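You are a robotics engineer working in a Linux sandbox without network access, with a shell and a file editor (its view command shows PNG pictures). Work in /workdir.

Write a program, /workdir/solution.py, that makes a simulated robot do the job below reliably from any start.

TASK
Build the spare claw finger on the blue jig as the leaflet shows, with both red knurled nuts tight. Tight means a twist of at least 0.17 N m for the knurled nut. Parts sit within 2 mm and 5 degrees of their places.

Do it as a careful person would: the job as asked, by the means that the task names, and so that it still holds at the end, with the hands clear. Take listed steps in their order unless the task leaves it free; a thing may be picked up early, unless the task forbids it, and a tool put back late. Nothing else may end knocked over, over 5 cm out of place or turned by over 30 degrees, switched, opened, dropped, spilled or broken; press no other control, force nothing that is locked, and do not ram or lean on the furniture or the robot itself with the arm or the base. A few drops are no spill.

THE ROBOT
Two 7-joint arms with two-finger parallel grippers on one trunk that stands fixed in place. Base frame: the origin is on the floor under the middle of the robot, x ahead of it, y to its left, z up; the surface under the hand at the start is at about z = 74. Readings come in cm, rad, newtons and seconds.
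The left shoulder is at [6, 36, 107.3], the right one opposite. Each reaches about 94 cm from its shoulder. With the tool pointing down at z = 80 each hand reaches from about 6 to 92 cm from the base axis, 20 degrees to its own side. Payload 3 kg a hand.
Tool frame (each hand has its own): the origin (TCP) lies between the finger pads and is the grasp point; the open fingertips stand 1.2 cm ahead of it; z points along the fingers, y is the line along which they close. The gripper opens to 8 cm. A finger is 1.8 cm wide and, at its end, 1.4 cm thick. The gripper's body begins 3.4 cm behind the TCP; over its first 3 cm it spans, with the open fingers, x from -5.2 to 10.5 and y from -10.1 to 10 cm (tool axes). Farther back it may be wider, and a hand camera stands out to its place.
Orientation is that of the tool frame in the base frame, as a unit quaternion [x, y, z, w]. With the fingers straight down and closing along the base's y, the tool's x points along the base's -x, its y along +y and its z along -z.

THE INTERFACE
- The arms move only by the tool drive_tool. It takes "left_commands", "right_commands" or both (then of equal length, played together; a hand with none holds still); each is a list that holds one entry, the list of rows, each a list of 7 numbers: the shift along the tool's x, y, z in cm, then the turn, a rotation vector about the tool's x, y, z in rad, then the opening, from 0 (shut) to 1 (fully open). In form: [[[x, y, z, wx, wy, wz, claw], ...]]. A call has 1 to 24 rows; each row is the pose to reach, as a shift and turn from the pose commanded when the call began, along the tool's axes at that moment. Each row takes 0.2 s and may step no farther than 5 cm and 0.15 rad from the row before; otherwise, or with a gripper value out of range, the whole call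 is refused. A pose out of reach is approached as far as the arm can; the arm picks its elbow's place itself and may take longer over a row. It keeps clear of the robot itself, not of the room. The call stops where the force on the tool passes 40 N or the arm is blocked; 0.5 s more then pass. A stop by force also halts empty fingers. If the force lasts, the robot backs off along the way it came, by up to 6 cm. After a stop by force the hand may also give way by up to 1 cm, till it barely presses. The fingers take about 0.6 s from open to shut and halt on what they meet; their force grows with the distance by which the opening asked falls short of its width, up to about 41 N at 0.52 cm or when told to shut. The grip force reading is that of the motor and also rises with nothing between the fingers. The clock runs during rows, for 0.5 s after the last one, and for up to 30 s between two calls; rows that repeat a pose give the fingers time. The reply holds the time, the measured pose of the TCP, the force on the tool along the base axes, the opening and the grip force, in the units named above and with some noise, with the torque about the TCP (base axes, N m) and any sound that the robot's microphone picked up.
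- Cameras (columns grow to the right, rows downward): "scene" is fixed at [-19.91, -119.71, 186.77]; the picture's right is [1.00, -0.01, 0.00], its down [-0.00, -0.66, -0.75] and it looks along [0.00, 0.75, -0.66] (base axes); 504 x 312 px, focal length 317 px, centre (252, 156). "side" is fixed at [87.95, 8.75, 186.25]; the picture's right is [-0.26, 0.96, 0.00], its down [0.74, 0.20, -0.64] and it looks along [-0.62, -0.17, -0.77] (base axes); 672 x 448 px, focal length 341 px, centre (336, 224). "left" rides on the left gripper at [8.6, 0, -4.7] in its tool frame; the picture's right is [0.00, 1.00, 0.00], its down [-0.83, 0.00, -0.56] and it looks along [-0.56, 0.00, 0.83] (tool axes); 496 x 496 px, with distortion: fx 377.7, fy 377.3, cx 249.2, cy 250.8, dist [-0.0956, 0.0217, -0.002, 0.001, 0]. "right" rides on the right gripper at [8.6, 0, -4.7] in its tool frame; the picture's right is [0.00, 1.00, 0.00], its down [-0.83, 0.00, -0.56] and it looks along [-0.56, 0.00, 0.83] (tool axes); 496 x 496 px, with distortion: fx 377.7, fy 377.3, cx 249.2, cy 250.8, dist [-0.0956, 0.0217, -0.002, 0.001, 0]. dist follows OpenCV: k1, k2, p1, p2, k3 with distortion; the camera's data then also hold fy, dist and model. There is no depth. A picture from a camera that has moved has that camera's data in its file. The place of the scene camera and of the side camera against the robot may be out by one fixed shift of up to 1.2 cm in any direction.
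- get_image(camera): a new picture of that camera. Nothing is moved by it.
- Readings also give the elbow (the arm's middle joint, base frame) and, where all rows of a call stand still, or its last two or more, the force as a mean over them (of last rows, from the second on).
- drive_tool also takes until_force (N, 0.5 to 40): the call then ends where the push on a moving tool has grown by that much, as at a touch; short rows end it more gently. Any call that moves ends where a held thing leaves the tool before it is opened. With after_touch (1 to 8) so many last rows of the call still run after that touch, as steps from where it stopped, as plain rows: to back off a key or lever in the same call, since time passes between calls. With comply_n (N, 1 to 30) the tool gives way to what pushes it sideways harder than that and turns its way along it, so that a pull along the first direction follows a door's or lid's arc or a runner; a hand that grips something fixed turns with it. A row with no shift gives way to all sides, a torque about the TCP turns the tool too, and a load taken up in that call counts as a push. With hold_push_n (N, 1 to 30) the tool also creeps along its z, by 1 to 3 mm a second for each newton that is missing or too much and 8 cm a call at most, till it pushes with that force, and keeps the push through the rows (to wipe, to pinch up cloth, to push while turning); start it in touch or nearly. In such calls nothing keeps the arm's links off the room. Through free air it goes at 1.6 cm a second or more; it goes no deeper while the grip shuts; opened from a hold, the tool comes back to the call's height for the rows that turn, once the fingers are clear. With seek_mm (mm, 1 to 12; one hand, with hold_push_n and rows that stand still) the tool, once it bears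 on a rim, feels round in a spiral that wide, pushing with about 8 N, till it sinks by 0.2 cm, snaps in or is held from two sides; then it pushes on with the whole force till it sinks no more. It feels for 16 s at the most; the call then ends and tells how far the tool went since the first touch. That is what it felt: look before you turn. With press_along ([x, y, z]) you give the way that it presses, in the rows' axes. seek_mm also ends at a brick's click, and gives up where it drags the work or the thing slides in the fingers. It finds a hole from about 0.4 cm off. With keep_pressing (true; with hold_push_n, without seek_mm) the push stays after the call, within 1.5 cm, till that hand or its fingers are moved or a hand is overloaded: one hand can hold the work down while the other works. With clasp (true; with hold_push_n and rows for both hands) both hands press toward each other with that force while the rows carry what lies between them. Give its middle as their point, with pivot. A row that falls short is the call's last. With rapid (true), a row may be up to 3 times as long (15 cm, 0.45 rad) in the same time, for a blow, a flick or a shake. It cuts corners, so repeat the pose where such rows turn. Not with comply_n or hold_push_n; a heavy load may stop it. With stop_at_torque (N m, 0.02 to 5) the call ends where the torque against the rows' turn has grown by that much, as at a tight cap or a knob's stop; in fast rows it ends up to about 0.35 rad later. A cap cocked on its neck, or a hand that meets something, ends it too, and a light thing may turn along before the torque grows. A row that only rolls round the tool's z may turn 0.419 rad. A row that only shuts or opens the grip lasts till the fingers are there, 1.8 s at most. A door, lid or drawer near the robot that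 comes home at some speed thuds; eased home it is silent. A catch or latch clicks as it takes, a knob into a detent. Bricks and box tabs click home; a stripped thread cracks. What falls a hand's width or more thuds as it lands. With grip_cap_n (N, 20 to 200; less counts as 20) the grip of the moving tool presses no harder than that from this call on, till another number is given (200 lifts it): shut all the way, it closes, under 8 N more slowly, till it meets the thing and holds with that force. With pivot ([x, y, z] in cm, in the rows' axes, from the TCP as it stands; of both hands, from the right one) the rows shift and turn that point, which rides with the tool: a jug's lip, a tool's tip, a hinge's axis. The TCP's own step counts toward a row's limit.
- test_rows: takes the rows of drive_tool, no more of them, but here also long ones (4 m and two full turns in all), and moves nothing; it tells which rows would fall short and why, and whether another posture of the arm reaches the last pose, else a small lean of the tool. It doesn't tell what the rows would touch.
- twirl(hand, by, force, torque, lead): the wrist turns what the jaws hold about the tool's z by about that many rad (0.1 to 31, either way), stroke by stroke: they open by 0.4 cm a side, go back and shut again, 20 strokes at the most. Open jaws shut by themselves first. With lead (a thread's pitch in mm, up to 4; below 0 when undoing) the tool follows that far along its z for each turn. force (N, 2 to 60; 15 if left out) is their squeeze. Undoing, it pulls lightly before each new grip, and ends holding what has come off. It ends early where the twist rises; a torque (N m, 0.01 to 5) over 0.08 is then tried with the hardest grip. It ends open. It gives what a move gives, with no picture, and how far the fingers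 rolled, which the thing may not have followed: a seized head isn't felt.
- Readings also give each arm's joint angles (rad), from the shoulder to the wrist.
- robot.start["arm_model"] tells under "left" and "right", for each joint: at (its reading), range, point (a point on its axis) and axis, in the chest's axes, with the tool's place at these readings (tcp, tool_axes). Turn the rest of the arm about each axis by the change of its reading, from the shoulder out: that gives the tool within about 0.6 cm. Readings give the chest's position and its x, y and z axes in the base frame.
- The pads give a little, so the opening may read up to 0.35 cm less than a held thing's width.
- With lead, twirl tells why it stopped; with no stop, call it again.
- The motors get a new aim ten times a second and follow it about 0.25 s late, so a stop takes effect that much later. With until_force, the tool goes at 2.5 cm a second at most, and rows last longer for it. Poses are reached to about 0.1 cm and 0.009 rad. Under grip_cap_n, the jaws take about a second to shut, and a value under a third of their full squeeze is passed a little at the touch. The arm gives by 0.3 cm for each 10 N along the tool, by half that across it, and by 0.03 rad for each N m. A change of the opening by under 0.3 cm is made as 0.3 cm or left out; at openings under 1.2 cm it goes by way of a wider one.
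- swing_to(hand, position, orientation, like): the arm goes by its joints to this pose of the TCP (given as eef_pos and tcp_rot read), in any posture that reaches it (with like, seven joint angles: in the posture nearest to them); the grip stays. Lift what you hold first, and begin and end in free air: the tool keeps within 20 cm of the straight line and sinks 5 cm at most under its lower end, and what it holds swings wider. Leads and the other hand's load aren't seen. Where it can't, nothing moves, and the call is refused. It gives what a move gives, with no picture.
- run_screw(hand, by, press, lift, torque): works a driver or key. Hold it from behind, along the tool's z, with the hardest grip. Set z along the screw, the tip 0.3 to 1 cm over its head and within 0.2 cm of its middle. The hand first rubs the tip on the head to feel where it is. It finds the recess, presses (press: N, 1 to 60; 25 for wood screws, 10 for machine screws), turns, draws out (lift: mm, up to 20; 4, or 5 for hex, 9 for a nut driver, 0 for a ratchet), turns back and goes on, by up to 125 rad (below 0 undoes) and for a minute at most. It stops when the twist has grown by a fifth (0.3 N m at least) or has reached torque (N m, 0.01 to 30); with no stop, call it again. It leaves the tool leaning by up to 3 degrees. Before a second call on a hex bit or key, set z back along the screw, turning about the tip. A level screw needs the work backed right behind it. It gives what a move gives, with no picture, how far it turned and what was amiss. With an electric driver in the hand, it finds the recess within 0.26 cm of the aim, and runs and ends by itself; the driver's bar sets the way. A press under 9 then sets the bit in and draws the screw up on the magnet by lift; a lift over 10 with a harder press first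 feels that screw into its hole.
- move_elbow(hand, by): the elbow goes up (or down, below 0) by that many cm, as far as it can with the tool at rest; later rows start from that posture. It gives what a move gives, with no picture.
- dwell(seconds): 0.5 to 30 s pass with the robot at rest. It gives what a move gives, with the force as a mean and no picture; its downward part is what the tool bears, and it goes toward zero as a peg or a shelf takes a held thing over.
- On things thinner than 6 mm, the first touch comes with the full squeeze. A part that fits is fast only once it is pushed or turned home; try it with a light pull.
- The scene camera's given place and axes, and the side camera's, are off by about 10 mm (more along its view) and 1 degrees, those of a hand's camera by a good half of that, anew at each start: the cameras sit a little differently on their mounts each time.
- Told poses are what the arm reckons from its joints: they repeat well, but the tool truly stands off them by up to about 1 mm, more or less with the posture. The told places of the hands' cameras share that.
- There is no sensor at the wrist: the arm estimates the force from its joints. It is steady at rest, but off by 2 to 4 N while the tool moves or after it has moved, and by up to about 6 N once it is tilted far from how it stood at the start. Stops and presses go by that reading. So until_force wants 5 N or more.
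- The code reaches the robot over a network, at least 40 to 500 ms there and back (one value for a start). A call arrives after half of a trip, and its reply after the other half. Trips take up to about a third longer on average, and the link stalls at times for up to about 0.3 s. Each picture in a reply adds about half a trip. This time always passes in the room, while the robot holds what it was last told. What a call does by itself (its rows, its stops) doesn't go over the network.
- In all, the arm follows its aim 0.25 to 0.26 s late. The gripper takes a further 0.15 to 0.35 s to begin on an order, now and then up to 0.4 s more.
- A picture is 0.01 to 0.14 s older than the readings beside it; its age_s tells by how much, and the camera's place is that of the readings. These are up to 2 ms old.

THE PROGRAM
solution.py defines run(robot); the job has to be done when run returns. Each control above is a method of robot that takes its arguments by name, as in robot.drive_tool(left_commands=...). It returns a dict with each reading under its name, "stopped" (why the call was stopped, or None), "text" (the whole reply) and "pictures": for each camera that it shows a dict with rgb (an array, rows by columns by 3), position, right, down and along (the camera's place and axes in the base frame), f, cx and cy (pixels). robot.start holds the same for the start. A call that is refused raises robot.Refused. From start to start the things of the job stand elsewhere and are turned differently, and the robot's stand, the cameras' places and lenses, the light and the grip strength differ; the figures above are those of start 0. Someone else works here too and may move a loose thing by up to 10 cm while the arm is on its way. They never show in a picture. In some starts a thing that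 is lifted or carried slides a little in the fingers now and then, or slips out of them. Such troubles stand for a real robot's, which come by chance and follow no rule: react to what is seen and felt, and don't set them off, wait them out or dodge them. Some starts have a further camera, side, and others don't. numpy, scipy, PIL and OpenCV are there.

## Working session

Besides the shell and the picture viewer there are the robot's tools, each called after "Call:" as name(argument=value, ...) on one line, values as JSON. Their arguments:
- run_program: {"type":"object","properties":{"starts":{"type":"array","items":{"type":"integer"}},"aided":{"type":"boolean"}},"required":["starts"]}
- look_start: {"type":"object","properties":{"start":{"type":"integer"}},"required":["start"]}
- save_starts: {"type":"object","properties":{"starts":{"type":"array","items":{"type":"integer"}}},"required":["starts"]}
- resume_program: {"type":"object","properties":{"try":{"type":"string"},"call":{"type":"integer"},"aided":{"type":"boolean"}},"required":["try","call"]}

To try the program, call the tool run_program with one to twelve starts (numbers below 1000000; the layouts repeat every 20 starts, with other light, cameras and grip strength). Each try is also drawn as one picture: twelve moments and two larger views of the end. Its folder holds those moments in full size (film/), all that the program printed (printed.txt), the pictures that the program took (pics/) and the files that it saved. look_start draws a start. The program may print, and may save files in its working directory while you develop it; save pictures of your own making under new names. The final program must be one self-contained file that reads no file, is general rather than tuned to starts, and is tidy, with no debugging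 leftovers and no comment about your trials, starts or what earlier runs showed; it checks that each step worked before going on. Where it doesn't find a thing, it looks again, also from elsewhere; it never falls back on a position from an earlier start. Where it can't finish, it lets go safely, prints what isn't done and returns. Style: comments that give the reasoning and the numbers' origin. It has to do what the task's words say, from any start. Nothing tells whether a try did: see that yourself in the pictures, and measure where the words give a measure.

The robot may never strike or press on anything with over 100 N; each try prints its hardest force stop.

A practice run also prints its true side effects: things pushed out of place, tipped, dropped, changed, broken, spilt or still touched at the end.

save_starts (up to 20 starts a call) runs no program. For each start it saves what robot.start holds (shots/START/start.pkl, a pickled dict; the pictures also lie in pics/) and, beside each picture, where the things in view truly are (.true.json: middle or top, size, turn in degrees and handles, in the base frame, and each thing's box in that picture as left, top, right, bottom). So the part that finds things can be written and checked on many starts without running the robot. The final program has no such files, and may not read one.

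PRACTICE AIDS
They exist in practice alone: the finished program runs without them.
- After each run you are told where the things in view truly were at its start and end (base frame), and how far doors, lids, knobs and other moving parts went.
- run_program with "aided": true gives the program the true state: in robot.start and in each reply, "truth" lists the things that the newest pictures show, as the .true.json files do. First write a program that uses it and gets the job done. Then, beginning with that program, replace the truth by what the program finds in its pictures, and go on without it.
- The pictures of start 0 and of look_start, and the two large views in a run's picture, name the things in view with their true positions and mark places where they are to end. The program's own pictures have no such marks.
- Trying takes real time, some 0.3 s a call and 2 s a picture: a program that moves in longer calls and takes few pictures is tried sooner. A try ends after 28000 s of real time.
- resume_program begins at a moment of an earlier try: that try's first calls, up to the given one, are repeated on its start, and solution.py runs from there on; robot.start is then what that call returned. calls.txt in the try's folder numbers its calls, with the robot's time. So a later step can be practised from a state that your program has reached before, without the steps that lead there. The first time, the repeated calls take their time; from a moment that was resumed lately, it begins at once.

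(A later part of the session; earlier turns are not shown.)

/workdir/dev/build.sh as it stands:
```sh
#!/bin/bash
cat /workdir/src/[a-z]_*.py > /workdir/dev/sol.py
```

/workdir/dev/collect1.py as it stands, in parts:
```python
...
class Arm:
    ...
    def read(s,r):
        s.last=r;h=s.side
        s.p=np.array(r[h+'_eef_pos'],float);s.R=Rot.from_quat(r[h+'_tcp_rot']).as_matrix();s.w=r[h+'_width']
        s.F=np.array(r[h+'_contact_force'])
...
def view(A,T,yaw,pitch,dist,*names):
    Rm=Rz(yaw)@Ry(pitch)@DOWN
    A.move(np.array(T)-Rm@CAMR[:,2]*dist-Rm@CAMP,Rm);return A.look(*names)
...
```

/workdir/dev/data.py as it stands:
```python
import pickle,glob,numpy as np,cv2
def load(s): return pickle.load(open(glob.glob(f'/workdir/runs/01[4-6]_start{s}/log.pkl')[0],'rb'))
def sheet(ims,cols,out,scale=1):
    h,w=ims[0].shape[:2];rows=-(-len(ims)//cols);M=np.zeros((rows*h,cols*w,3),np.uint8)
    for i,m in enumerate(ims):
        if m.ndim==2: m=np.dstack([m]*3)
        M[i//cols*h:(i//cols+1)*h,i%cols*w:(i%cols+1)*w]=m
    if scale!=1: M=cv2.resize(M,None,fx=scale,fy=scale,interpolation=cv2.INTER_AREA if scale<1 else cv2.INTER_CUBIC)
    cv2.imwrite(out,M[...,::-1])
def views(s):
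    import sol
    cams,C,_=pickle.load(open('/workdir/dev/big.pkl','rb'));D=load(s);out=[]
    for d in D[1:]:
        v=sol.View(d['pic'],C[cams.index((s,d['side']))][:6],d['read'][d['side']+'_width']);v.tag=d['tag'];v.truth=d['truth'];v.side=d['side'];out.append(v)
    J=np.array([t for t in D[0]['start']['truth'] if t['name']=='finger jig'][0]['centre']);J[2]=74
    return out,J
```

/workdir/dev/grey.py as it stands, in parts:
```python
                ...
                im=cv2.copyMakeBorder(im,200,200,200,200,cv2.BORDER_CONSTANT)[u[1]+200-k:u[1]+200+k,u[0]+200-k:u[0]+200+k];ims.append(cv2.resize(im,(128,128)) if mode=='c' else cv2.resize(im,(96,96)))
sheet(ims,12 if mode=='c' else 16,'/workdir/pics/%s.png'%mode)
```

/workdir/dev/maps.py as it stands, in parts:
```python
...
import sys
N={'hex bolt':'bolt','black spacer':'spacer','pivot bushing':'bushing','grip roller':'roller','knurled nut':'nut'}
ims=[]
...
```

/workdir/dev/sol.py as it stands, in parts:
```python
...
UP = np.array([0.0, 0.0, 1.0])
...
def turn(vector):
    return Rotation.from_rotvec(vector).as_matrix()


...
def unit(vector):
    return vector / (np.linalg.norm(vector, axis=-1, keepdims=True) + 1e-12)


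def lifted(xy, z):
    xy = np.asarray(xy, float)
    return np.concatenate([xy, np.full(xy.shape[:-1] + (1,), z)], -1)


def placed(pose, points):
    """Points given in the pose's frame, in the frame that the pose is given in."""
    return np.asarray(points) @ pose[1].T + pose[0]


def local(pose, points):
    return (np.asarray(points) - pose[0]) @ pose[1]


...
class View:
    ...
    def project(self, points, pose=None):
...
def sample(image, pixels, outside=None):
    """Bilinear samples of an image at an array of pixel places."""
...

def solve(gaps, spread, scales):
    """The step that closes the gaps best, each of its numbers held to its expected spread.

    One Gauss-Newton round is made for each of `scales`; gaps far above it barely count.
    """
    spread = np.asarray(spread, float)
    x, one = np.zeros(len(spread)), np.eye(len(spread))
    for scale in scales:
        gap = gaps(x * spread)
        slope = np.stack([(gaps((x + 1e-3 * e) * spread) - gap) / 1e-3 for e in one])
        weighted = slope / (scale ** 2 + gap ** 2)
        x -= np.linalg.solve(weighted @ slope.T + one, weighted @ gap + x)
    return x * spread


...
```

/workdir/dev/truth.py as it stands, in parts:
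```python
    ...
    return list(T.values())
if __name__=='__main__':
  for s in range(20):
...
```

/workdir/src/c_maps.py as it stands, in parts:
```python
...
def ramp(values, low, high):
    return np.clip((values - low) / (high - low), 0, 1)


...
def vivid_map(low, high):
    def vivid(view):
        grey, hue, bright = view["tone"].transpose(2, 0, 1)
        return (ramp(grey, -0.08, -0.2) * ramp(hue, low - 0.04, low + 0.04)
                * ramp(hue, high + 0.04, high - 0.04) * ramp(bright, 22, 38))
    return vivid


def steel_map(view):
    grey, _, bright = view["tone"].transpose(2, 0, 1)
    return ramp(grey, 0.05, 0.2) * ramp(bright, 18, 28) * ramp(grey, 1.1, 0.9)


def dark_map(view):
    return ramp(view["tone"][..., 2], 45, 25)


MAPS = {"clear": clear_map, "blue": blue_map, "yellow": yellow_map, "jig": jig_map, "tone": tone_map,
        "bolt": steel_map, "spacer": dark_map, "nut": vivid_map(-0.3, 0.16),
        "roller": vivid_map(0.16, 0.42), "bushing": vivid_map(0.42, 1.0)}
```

View /workdir/pics/a.png

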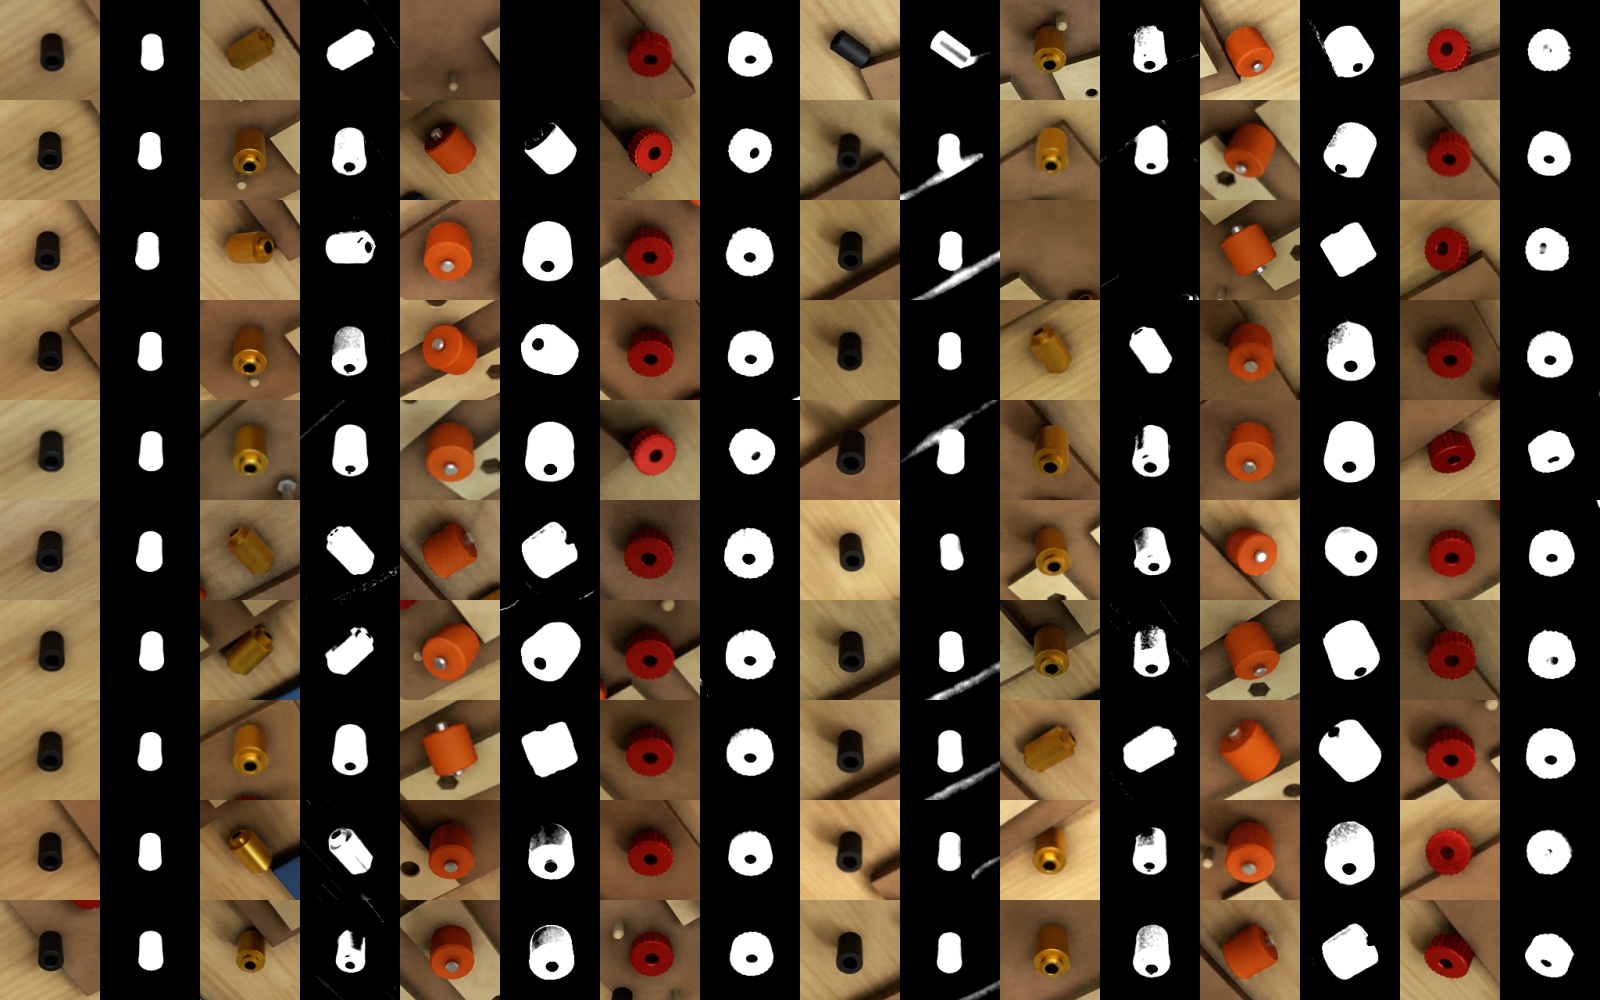

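```bash
cd /workdir/src; python - <<'E'
s=open('c_maps.py').read()
s=s.replace('''    return ramp(view["tone"][..., 2], 45, 25)''','''    grey, _, bright = view["tone"].transpose(2, 0, 1)
    return ramp(bright - 60 * np.clip(grey, 0, 0.35), 36, 18)''')
s=s.replace('''"nut": vivid_map(-0.3, 0.16),
        "roller": vivid_map(0.16, 0.42), "bushing": vivid_map(0.42, 1.0)}''','''"nut": vivid_map(-0.3, 0.16),
        "roller": vivid_map(0.1, 0.45), "bushing": vivid_map(0.33, 1.0)}''')
open('c_maps.py','w').write(s)
E
cat > e_parts.py <<'E'


# ---------------------------------------------------------------------------
# Small parts: stacks of cylinders, fitted to their outlines in several pictures
# ---------------------------------------------------------------------------
# Each piece is (from, to, radius) along the part's z, which points up once it is built in.
PIECES = {
    "bolt": [(-1.6, 1.95, 0.3), (-2.0, -1.6, 0.577)],
    "spacer": [(-1.0, 1.0, 0.65)],
    "roller": [(-0.95, 0.95, 1.1), (-1.35, 1.35, 0.3)],
    "bushing": [(-1.0, 1.0, 0.8), (-1.35, 1.35, 0.5)],
    "nut": [(-0.25, 0.75, 1.13), (-0.75, -0.25, 0.68)],
}
ANGLES = np.arange(24) * np.pi / 12
CIRCLE = np.stack([np.cos(ANGLES), np.sin(ANGLES)], 1)
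HEXAGON = CIRCLE * (np.cos(np.pi / 6) / np.cos(ANGLES % (np.pi / 3) - np.pi / 6))[:, None]


def hull_points(low, high, radius, section=CIRCLE):
    return np.concatenate([lifted(section * radius, low), lifted(section * radius, high)])


def part_hulls(kind):
    return [hull_points(*piece, HEXAGON if kind == "bolt" and i else CIRCLE)
            for i, piece in enumerate(PIECES[kind])]


def coloured_hulls(kind):
    """The convex pieces that show the part's colour, then the spots on its two ends that do not."""
    hulls = part_hulls(kind)
    if kind == "roller":
        return np.array([hulls[0], hull_points(-1.35, -0.95, 0.3), hull_points(0.95, 1.35, 0.3)]), 1
    if kind in ("nut", "bushing"):
        end = max(piece[1] for piece in PIECES[kind])
        return np.array(hulls + [hull_points(z, z, 0.3) for z in (-end, end)]), 2
    return np.array(hulls), len(hulls)


class Patch:
    """The pixels round a part in one picture, to be compared with the outline of a pose."""

    def __init__(self, view, kind, centre, reach, scene):
        self.view, (self.hulls, self.solid) = view, coloured_hulls(kind)
        scale = view.focal[0] / max(local(view.pose, centre)[2], 3)
        self.step = max(1.0, reach * scale / 22)
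        ticks = np.arange(-reach * scale, reach * scale, self.step)
        offsets = np.stack(np.meshgrid(ticks, ticks), -1).reshape(-1, 2)
        pixels = view.project(centre) + offsets[np.linalg.norm(offsets, axis=1) < reach * scale]
        pixels = pixels[sample(view["clear"], pixels, 0) > 0.99]
        if scene is not None and len(pixels):
            pixels = pixels[~scene.hides(view, pixels, centre)]
        self.seen = sample(view[kind], pixels)
        self.extent = (pixels @ CIRCLE.T).T.astype(np.float32)
        self.scale = scale

    def distance(self, pose):
        """How far, in pixels, each pixel lies outside the coloured part at this pose."""
        support = (self.view.project(placed(pose, self.hulls)) @ CIRCLE.T).max(1).astype(np.float32)
        outside = (self.extent - support[:self.solid, :, None]).max(1).min(0)
        if len(support) > self.solid:
            facing = local(pose, self.view.pose[0])[2]
            if abs(facing) > 1.5:
                spot = support[self.solid + int(facing > 0)]
                outside = np.maximum(outside, -(self.extent - spot[:, None]).max(0))
        return outside

    def drawn(self, pose, blur):
        return 0.5 - 0.5 * np.tanh(self.distance(pose) / max(blur * self.scale, 0.7 * self.step, 1))


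def agreement(patches, pose):
    """Overlap of drawn and seen outlines over their union, counted to 4 mm round the part."""
    both = either = 0
    for patch in patches:
        near = patch.distance(pose) < 0.4 * patch.scale
        drawn, seen = patch.drawn(pose, 0)[near], patch.seen[near]
        both, either = both + np.minimum(drawn, seen).sum(), either + np.maximum(drawn, seen).sum()
    return both / (either + 20)


def shifted(pose, step, frame):
    """The pose after a shift and a turn that are given in the axes `frame`."""
    return pose[0] + frame @ step[:3], turn(frame @ step[3:]) @ pose[1]


def fit_outline(patches, pose, spread, blurs, frame=np.eye(3)):
    """The pose near the given one whose outline suits the patches best; coarse blurs come first."""
    blurs, blur = list(blurs), None

    def gaps(x):
        nonlocal blur
        moved = shifted(pose, x, frame)
        return np.concatenate([patch.drawn(moved, blur) - patch.seen for patch in patches])

    x, spread = np.zeros(6), np.asarray(spread, float)
    for blur in blurs:
        x = solve(gaps, spread, [0.8], x)
    return shifted(pose, x, frame)


def pointing(axis):
    """A rotation whose z is the axis: the shortest swing from straight up."""
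    swing = np.cross(UP, axis)
    size = np.linalg.norm(swing)
    return turn((swing / size if size > 1e-6 else np.array([1.0, 0, 0])) * np.arctan2(size, axis[2]))


def first_axes(kind):
    """Directions to start a fit from. Only bolts and nuts have two different ends."""
    leaning = [np.r_[np.sin(0.8) * d, np.cos(0.8)] for d in CIRCLE[::6]]
    lying = [np.r_[d, 0] for d in CIRCLE[::3]]
    if kind == "bolt":
        return [UP] + lying
    return [UP] + leaning + (lying[::2] + [-UP] if kind == "nut" else lying[:4])


def fit_part(kind, views, centre, scene, axes=None):
    """(agreement, pose) of the part near `centre`."""
    size = np.linalg.norm(np.concatenate(part_hulls(kind)), axis=1).max()
    patches = [Patch(view, kind, centre, size + 1.2, scene) for view in views]
    tries = [fit_outline(patches, (centre, pointing(axis)), [1, 1, 1, 0.5, 0.5, 0.5], [0.3, 0.2, 0.1])
             for axis in axes or first_axes(kind)]
    tries.sort(key=lambda pose: -agreement(patches, pose))
    patches = [Patch(view, kind, tries[0][0], size + 0.5, scene) for view in views]
    tries = [fit_outline(patches, pose, [0.5, 0.5, 0.5, 0.3, 0.3, 0.3], [0.1, 0.05, 0, 0, 0]) for pose in tries[:3]]
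    return max(((agreement(patches, pose), pose) for pose in tries), key=lambda found: found[0])
E
python - <<'E'
s=open('/workdir/src/d_jig.py').read()
s=s.replace("def solve(gaps, spread, scales):","def solve(gaps, spread, scales, start=0):")
s=s.replace("    x, one = np.zeros(len(spread)), np.eye(len(spread))","    x, one = start / spread, np.eye(len(spread))")
s=s.replace("(gaps((x + 1e-3 * e) * spread) - gap) / 1e-3","(gaps((x + 0.004 * e) * spread) - gap) / 0.004")
open('/workdir/src/d_jig.py','w').write(s)
E
cd ../dev; ./build.sh; cat > tfit.py <<'E'
import os;os.environ['OPENBLAS_NUM_THREADS']='1'
from sol import *
from data import *
import sys,time
np.set_printoptions(suppress=True,precision=2,linewidth=200)
N={'hex bolt':'bolt','black spacer':'spacer','pivot bushing':'bushing','grip roller':'roller','knurled nut':'nut'}
ims=[];rng=np.random.default_rng(0);E=[]
def crop(v,kind,pose,k=64):
    u=v.project(pose[0]).round().astype(int);out=[]
    g=(v[kind]*200*(v['clear']*.7+.3)).astype(np.uint8);g=np.dstack([g]*3)
    for h in part_hulls(kind):
        cv2.polylines(g,[(cv2.convexHull(v.project(placed(pose,h)).astype(np.float32))*16).astype(np.int32)],True,(255,0,0),1,cv2.LINE_AA,4)
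    for im in (v.rgb.astype(np.uint8),g):
        out.append(cv2.resize(cv2.copyMakeBorder(im,300,300,300,300,cv2.BORDER_CONSTANT)[u[1]+300-k:u[1]+300+k,u[0]+300-k:u[0]+300+k],(128,128)))
    return out
if __name__=='__main__':
  name=[n for n in N if sys.argv[1] in n][0];kind=N[name];t0=time.time()
  for s in range(20,40):
    V,J=views(s)
    for tag in sorted({v.tag for v in V if v.tag.startswith('close '+name)}):
        c=[v for v in V if v.tag==tag];P=np.array(eval(tag[tag.index('['):]))
        T=[t for t in c[0].truth if t['name']==name and np.linalg.norm(t['centre']-P)<.3]
        if not T: continue
        sc,pose=fit_part(kind,c,P+rng.normal(0,.3,3),None)
        tilt=np.degrees(np.arccos(pose[1][2,2]));tt=T[0]['tilt']
        if kind not in('nut','bolt'): tilt,tt=min(tilt,180-tilt),min(tt,180-tt)
        e=pose[0]-P;E.append([*e,tilt-tt,sc])
        if abs(e).max()>.13 or abs(tilt-tt)>5 or sc<.6:
            print(s,round(sc,2),e,tt,round(tilt));ims+=crop(c[0],kind,pose)+crop(c[1],kind,pose)
  E=np.array(E);print(len(E),'median',np.median(E,0),'mad',1.5*np.median(abs(E-np.median(E,0)),0),'min score',E[:,4].min(),'t',(time.time()-t0)/len(E))
  if ims: sheet(ims,12,'/workdir/pics/%s.png'%kind)
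E
(python tfit.py spacer; python tfit.py roller; python tfit.py bushing) > o1 & (python tfit.py nut;python tfit.py bolt) > o2; wait; cat o1 o2
```

```text
20 0.84 [ 0.14  0.02 -0.07] 0 5
21 0.86 [-0.05  0.    0.03] 90 78
23 0.82 [ 0.17  0.   -0.11] 0 6
23 0.82 [0.04 0.1  0.14] 0 7
24 0.84 [-0.03 -0.17 -0.11] 0 3
31 0.8 [ 0.03  0.08 -0.03] 0 6
32 0.83 [ 0.09  0.01 -0.02] 0 6
33 0.83 [-0.06  0.09  0.18] 0 5
34 0.81 [ 0.04 -0.03 -0.06] 0 8
34 0.83 [ 0.01  0.   -0.04] 0 6
35 0.83 [ 0.03  0.03 -0.03] 0 5
36 0.8 [-0.01  0.04  0.1 ] 0 6
37 0.81 [ 0.07 -0.01 -0.04] 0 8
38 0.84 [ 0.02  0.05 -0.  ] 0 11
39 0.85 [ 0.13  0.03 -0.04] 0 4
40 median [ 0.03  0.01 -0.03  3.97  0.84] mad [0.05 0.04 0.04 1.41 0.03] min score 0.7962723476654234 t 0.23690823912620546
25 0.92 [-0.15 -0.02 -0.  ] 61 67
29 0.89 [-0.05  0.04  0.16] 0 0
37 0.91 [0.   0.   0.16] 0 1
19 median [-0.01  0.    0.06  0.67  0.9 ] mad [0.04 0.05 0.04 0.86 0.02] min score 0.8705359945865492 t 0.3689029467733283
21 0.89 [-0.03 -0.13  0.01] 0 1
24 0.8 [-0.12 -0.15 -0.04] 53 60
25 0.45 [ 0.13 -0.11 -0.28] 0 9
20 median [-0.    0.   -0.03  0.88  0.88] mad [0.05 0.05 0.04 2.05 0.02] min score 0.44560653919314713 t 0.4480906963348389
20 0.88 [ 0.03 -0.07 -0.03] 55 60
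22 0.9 [ 0.06 -0.17 -0.01] 30 32
22 0.86 [-0.03 -0.15  0.03] 25 30
23 0.88 [0.05 0.01 0.  ] 0 7
24 0.9 [-0.03 -0.08  0.05] 0 5
24 0.9 [-0.01 -0.14 -0.02] 4 6
25 0.89 [-0.01 -0.02  0.04] 48 54
28 0.88 [ 0.02 -0.05 -0.02] 24 32
28 0.86 [-0.08  0.04 -0.34] 180 23
29 0.87 [-0.08  0.04 -0.06] 24 30
29 0.86 [ 0.02 -0.   -0.02] 90 81
31 0.88 [-0.04  0.1   0.07] 0 16
33 0.86 [-0.02  0.01  0.02] 26 31
34 0.89 [0.02 0.05 0.04] 0 6
35 0.9 [-0.05 -0.02  0.05] 0 6
37 0.85 [-0.3  -0.05  0.34] 34 94
37 0.85 [-0.32 -0.02  0.34] 24 94
38 0.88 [-0.01  0.09  0.12] 180 174
39 0.87 [0.04 0.07 0.07] 23 29
40 median [ 0.   -0.    0.03  3.88  0.88] mad [0.05 0.06 0.05 2.59 0.02] min score 0.8516680306109539 t 0.4714388310909271
21 0.58 [ 0.04 -0.04  0.08] 0 1
23 0.66 [0.13 0.05 0.09] 94 99
24 0.55 [ 0.15 -0.06  0.05] 94 82
25 0.5 [ 0.02 -0.12  0.  ] 94 67
26 0.59 [-0.02 -0.02  0.02] 0 1
31 0.64 [-0.05  0.17  0.08] 94 106
31 0.57 [0.01 0.16 0.07] 77 88
36 0.57 [0.05 0.07 0.02] 0 1
37 0.65 [0.01 0.05 0.14] 0 1
40 median [0.02 0.04 0.06 1.18 0.65] mad [0.05 0.06 0.04 0.3  0.05] min score 0.4971494078545605 t 0.27841633558273315
```

```bash
cd /workdir/pics; python -c "
import cv2,numpy as np
cv2.imwrite('a.png',np.vstack([cv2.imread(k+'.png')[:n] for k,n in (('spacer',256),('bushing',128),('nut',900),('bolt',400))]))"
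```

```text
(no output)
```

View /workdir/pics/a.png

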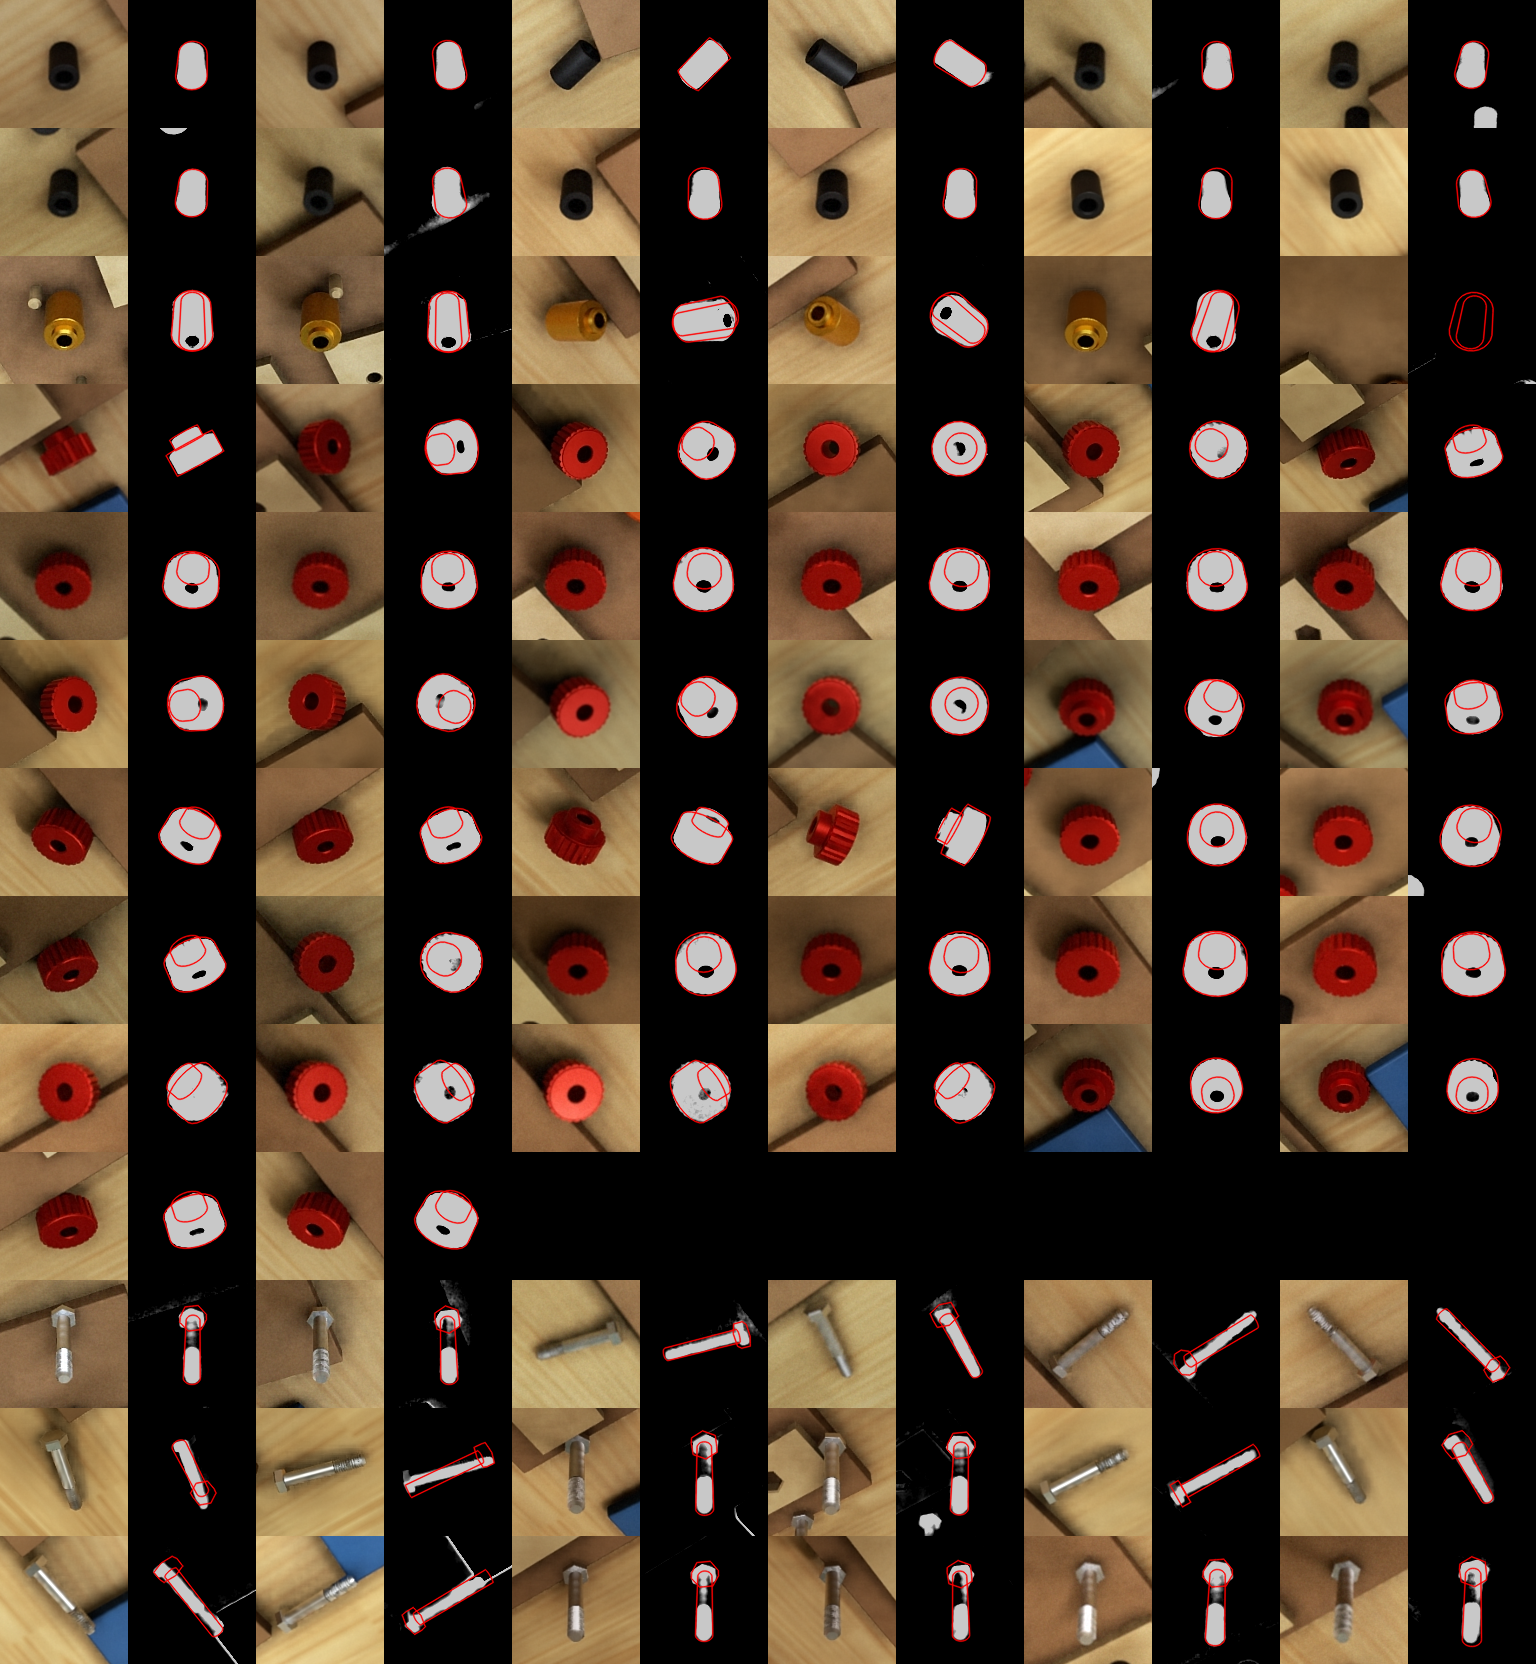

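```bash
cd /workdir/dev; cat > shape.py <<'E'
import os;os.environ['OPENBLAS_NUM_THREADS']='1'
import sol
from sol import *
from data import *
import sys
from tfit import N
def rings(*zr): return np.concatenate([lifted(CIRCLE*r,z) for z,r in zr])
def cyl(a,b,r,c=0): return rings((a,r-c),(a+c,r),(b-c,r),(b,r-c))
M={'spacer':([1,.65,.05],lambda p:([cyl(-p[0],p[0],p[1],p[2])],1)),
 'roller':([.95,1.1,.1,1.35,.3],lambda p:([cyl(-p[0],p[0],p[1],p[2]),cyl(-p[3],-p[0],p[4]),cyl(p[0],p[3],p[4])],1)),
 'bushing':([1,.8,.05,1.35,.5,.3],lambda p:([cyl(-p[0],p[0],p[1],p[2]),cyl(-p[3],p[3],p[4]),cyl(-p[3],-p[3],p[5]),cyl(p[3],p[3],p[5])],2)),
 'nut':([-.25,1.13,.05,.75,.68,.3],lambda p:([cyl(p[0],p[3],p[1],p[2]),cyl(-p[3],p[0],p[4]),cyl(-p[3],-p[3],p[5]),cyl(p[3],p[3],p[5])],2))}
for kind in sys.argv[1:]:
  name=[n for n in N if kind in n][0];items=[]
  for s in range(20,40):
    V,J=views(s)
    for tag in sorted({v.tag for v in V if v.tag.startswith('close '+name)}):
        c=[v for v in V if v.tag==tag];P=np.array(eval(tag[tag.index('['):]))
        T=[t for t in c[1].truth if t['name']==name and np.linalg.norm(t['centre']-P)<.3]
        if not T: continue
        vs=c+[v for v in V if v.tag=='survey']
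        sc,pose=fit_part(kind,vs,P,None)
        tilt=np.degrees(np.arccos(pose[1][2,2]));tt=T[0]['tilt']
        if kind!='nut': tilt,tt=min(tilt,180-tilt),min(tt,180-tt)
        if abs(tilt-tt)>10: print('skip',s,tt,tilt);continue
        ax=pose[1][:,2];h=unit(ax*[1,1,0]);a=np.radians(tt);ax=h*np.sin(a)+UP*np.cos(a)
        pa=[Patch(v,kind,pose[0],2.2,None) for v in c]
        for q in pa: q.view.maps={};q.view.rgb=None
        items.append([pa,(pose[0],pointing(ax)),P])
  p=np.array(M[kind][0],float)
  def setp(p):
    h,n=M[kind][1](p)
    for it in items:
        for q in it[0]: q.hulls=np.array(h);q.solid=n
  for r in range(5):
    setp(p)
    for it in items: it[1]=fit_outline(it[0],it[1],[.3,.3,.3,1e-4,1e-4,.1],[0,0])
    def g(x):
        setp(p+x);return np.concatenate([q.drawn(it[1],0)-q.seen for it in items for q in it[0]])
    p=p+solve(g,[.1]*len(p),[.8,.8])
  print(kind,p.round(3),np.mean([it[1][0]-it[2] for it in items],0).round(3))
E
python shape.py spacer roller > o1 & python shape.py nut bushing > o2; wait; cat o1 o2
```

```text
skip 21 90 61.218369076977474
skip 34 0 10.46535956772659
skip 37 0 10.160249300100997
skip 37 0 12.248315653586436
skip 38 0 11.064545334484771
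spacer [ 1.03  0.18 -0.4 ] [0.01 0.   0.03]
roller [1.01 1.11 0.1  1.34 0.24] [-0.02 -0.    0.08]
skip 21 48 58.179789230432064
skip 22 25 37.811709915410525
skip 25 48 59.20357691505699
skip 25 26 36.33472234797475
skip 27 55 67.06016144085561
skip 28 24 53.48850256413361
skip 28 180 37.98441798345489
skip 29 24 37.32355024584248
skip 29 90 77.30064071296536
skip 33 26 37.365426906346386
skip 37 34 55.64674538078693
skip 37 24 91.18111607612539
skip 39 23 36.31816066834893
nut [-0.19  1.12  0.01  0.7   0.66  0.27] [ 0.01 -0.    0.07]
skip 32 90 74.08224649089766
bushing [ 1.    0.64 -0.14  1.33  0.44  0.24] [-0.01 -0.01 -0.  ]
```

```bash
cd /workdir/dev; cat > dbg.py <<'E'
from tfit import *
ims=[]
for s,name in ((28,'knurled nut'),(37,'knurled nut'),(21,'black spacer')):
    V,J=views(s);kind=N[name]
    for tag in sorted({v.tag for v in V if v.tag.startswith('close '+name)}):
        c=[v for v in V if v.tag==tag];P=np.array(eval(tag[tag.index('['):]))
        vs=c+[v for v in V if v.tag=='survey']
        sc,pose=fit_part(kind,vs,P,None)
        print(s,sc,pose[0]-P,pose[1][:,2],[t['tilt'] for t in c[1].truth if t['name']==name and np.linalg.norm(t['centre']-P)<.3])
        pa=[Patch(v,kind,P,2,None) for v in vs]
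        p2=fit_outline(pa,pose,[.5]*6,[0]*30);print('   more',agreement(pa,pose),agreement(pa,p2),p2[0]-P,p2[1][:,2])
        for i,v in enumerate(vs): ims+=crop(v,kind,pose,48 if i<2 else 24)
sheet(ims,12,'/workdir/pics/a.png')
E
python dbg.py
```

```text
28 0.8124416000875897 [ 0.02 -0.04  0.13] [-0.79  0.16  0.59] [24]
   more 0.8101819853699224 0.8107966235737916 [ 0.02 -0.04  0.13] [-0.8   0.15  0.59]
28 0.8036293528029257 [-0.09  0.04 -0.28] [0.61 0.07 0.79] [180]
   more 0.8011131524536353 0.8005943474773705 [-0.1   0.05 -0.27] [0.64 0.08 0.77]
37 0.8196472876760207 [ 0.07 -0.07  0.19] [-0.82  0.11  0.56] [34]
   more 0.8182661154825807 0.8184016890817242 [ 0.07 -0.08  0.18] [-0.8   0.16  0.58]
37 0.8132491583545606 [-0.25 -0.03  0.22] [ 1.    0.01 -0.02] [24]
   more 0.8106988517985637 0.8110304097189409 [-0.25 -0.04  0.23] [ 1.    0.02 -0.02]
21 0.8568879675342151 [ 0.02 -0.1   0.04] [-0.02  0.02  1.  ] [0]
   more 0.8469973178205884 0.8458157085908314 [ 0.02 -0.09  0.04] [-0.02  0.02  1.  ]
21 0.8040779534402906 [-0.08 -0.01  0.09] [ 0.03 -0.88  0.48] [90]
   more 0.792975331921505 0.7946496513470304 [-0.07 -0.01  0.08] [ 0.01 -0.87  0.49]
```

View /workdir/pics/a.png

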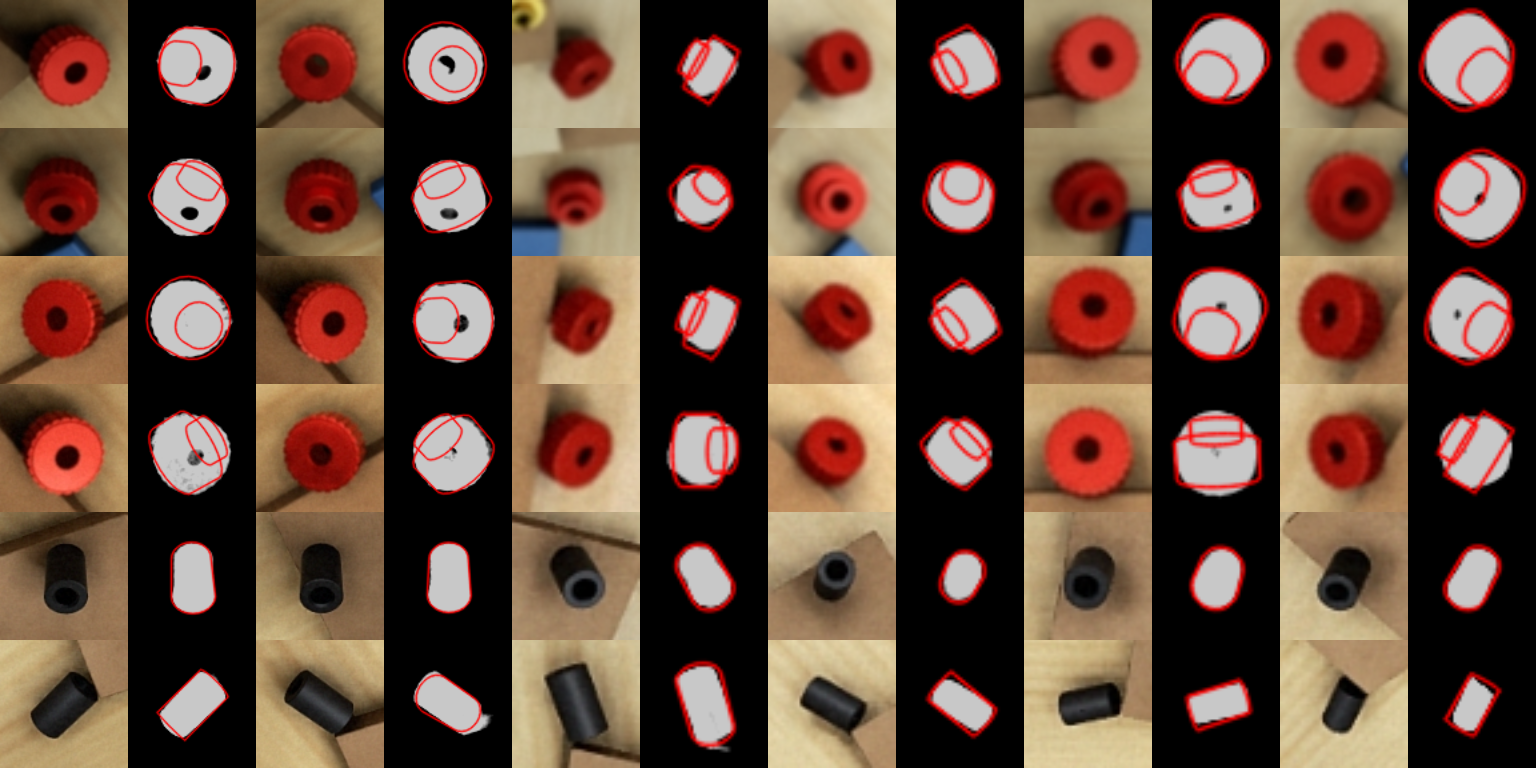

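```bash
cd /workdir/src; python - <<'E'
s=open('c_maps.py').read()
s=s.replace('''def steel_map(view):''','''def nut_map(view):
    """Red, but for the bore: a spot much darker than the red that encloses it."""
    red = vivid_map(-0.3, 0.16)(view)
    bright = red * view["tone"][..., 2]
    around = cv2.morphologyEx(bright, cv2.MORPH_CLOSE, cv2.getStructuringElement(cv2.MORPH_ELLIPSE, (25, 25)))
    return red * ramp(view["tone"][..., 2] / (around + 1), 0.5, 0.7)


def steel_map(view):''')
s=s.replace('''"nut": vivid_map(-0.3, 0.16),''','''"nut": nut_map,''')
open('c_maps.py','w').write(s)
s=open('e_parts.py').read()
s=s.replace('(-0.95, 0.95, 1.1)','(-1.0, 1.0, 1.1)').replace('-1.35, -0.95, 0.3','-1.35, -1.0, 0.27').replace('(0.95, 1.35, 0.3)','(1.0, 1.35, 0.27)').replace('[(-1.0, 1.0, 0.65)]','[(-1.0, 1.0, 0.61)]').replace('[(-0.25, 0.75, 1.13), (-0.75, -0.25, 0.68)]','[(-0.22, 0.73, 1.12), (-0.73, -0.22, 0.66)]')
open('e_parts.py','w').write(s)
E
cd ../dev; ./build.sh; cat >> dbg.py <<'E'
for a in range(50,130,8):
    p2=fit_outline(pa,(pose[0],pointing(np.array([0,-np.sin(np.radians(a)),np.cos(np.radians(a))]))),[.5,.5,.5,1e-4,1e-4,.3],[0]*10)
    print(a,[round(agreement([q],p2),3) for q in pa],(p2[0]-P).round(2),[round(float(((q.drawn(p2,0)-q.seen)**2).sum())) for q in pa])
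E
python dbg.py
```

```text
28 0.8465829952376533 [ 0.02 -0.06  0.03] [-0.53  0.24  0.82] [24]
   more 0.8446419130851944 0.8444762551880571 [ 0.02 -0.06  0.03] [-0.53  0.24  0.81]
28 0.8413083741058427 [0.01 0.06 0.04] [ 0.1   0.02 -1.  ] [180]
   more 0.8365216417700551 0.8368485870151802 [0.01 0.06 0.04] [ 0.1   0.01 -0.99]
37 0.8390621774778255 [ 0.1  -0.07  0.1 ] [-0.69  0.1   0.72] [34]
   more 0.8361697228354601 0.8362274364318536 [ 0.1  -0.07  0.1 ] [-0.69  0.09  0.72]
37 0.8352506651885535 [ 0.05 -0.03  0.05] [-0.53  0.06  0.85] [24]
   more 0.8332278290540406 0.8311416719592785 [ 0.05 -0.03  0.05] [-0.53  0.06  0.85]
21 0.8989214681185063 [ 0.01 -0.09  0.06] [-0.01  0.02  1.  ] [0]
   more 0.8908020156138954 0.8906699447275676 [ 0.01 -0.1   0.06] [-0.01  0.02  1.  ]
21 0.8441476999404204 [-0.05 -0.02  0.02] [-0.25  0.97 -0.02] [90]
   more 0.8350039867049319 0.8374651469212349 [-0.05 -0.01  0.02] [-0.27  0.96 -0.05]
50 [np.float64(0.874), np.float64(0.665), np.float32(0.794), np.float32(0.731), np.float32(0.763), np.float32(0.707)] [-0.08 -0.02  0.07] [6, 86, 25, 33, 24, 24]
58 [np.float64(0.86), np.float64(0.734), np.float32(0.809), np.float32(0.736), np.float32(0.786), np.float32(0.714)] [-0.08 -0.01  0.08] [9, 56, 19, 32, 17, 22]
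66 [np.float64(0.831), np.float64(0.781), np.float32(0.81), np.float32(0.751), np.float32(0.791), np.float32(0.692)] [-0.07 -0.01  0.06] [18, 38, 19, 29, 13, 30]
74 [np.float64(0.844), np.float64(0.812), np.float32(0.806), np.float32(0.768), np.float32(0.803), np.float32(0.663)] [-0.07 -0.    0.04] [13, 28, 20, 22, 10, 38]
82 [np.float64(0.868), np.float64(0.82), np.float32(0.793), np.float32(0.788), np.float32(0.804), np.float32(0.66)] [-0.06 -0.01  0.02] [7, 26, 24, 15, 12, 38]
90 [np.float64(0.875), np.float64(0.811), np.float32(0.789), np.float32(0.795), np.float32(0.784), np.float32(0.68)] [-0.05 -0.02  0.02] [5, 29, 26, 13, 16, 32]
98 [np.float64(0.872), np.float64(0.788), np.float32(0.78), np.float32(0.797), np.float32(0.77), np.float32(0.716)] [-0.05 -0.03  0.01] [6, 38, 29, 14, 21, 23]
106 [np.float64(0.855), np.float64(0.758), np.float32(0.786), np.float32(0.789), np.float32(0.764), np.float32(0.754)] [-0.06 -0.03  0.05] [11, 49, 28, 15, 22, 14]
114 [np.float64(0.826), np.float64(0.75), np.float32(0.787), np.float32(0.784), np.float32(0.758), np.float32(0.764)] [-0.08 -0.02  0.1 ] [19, 52, 27, 17, 23, 9]
122 [np.float64(0.761), np.float64(0.761), np.float32(0.799), np.float32(0.806), np.float32(0.705), np.float32(0.715)] [-0.08 -0.01  0.11] [40, 47, 23, 12, 38, 17]
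```

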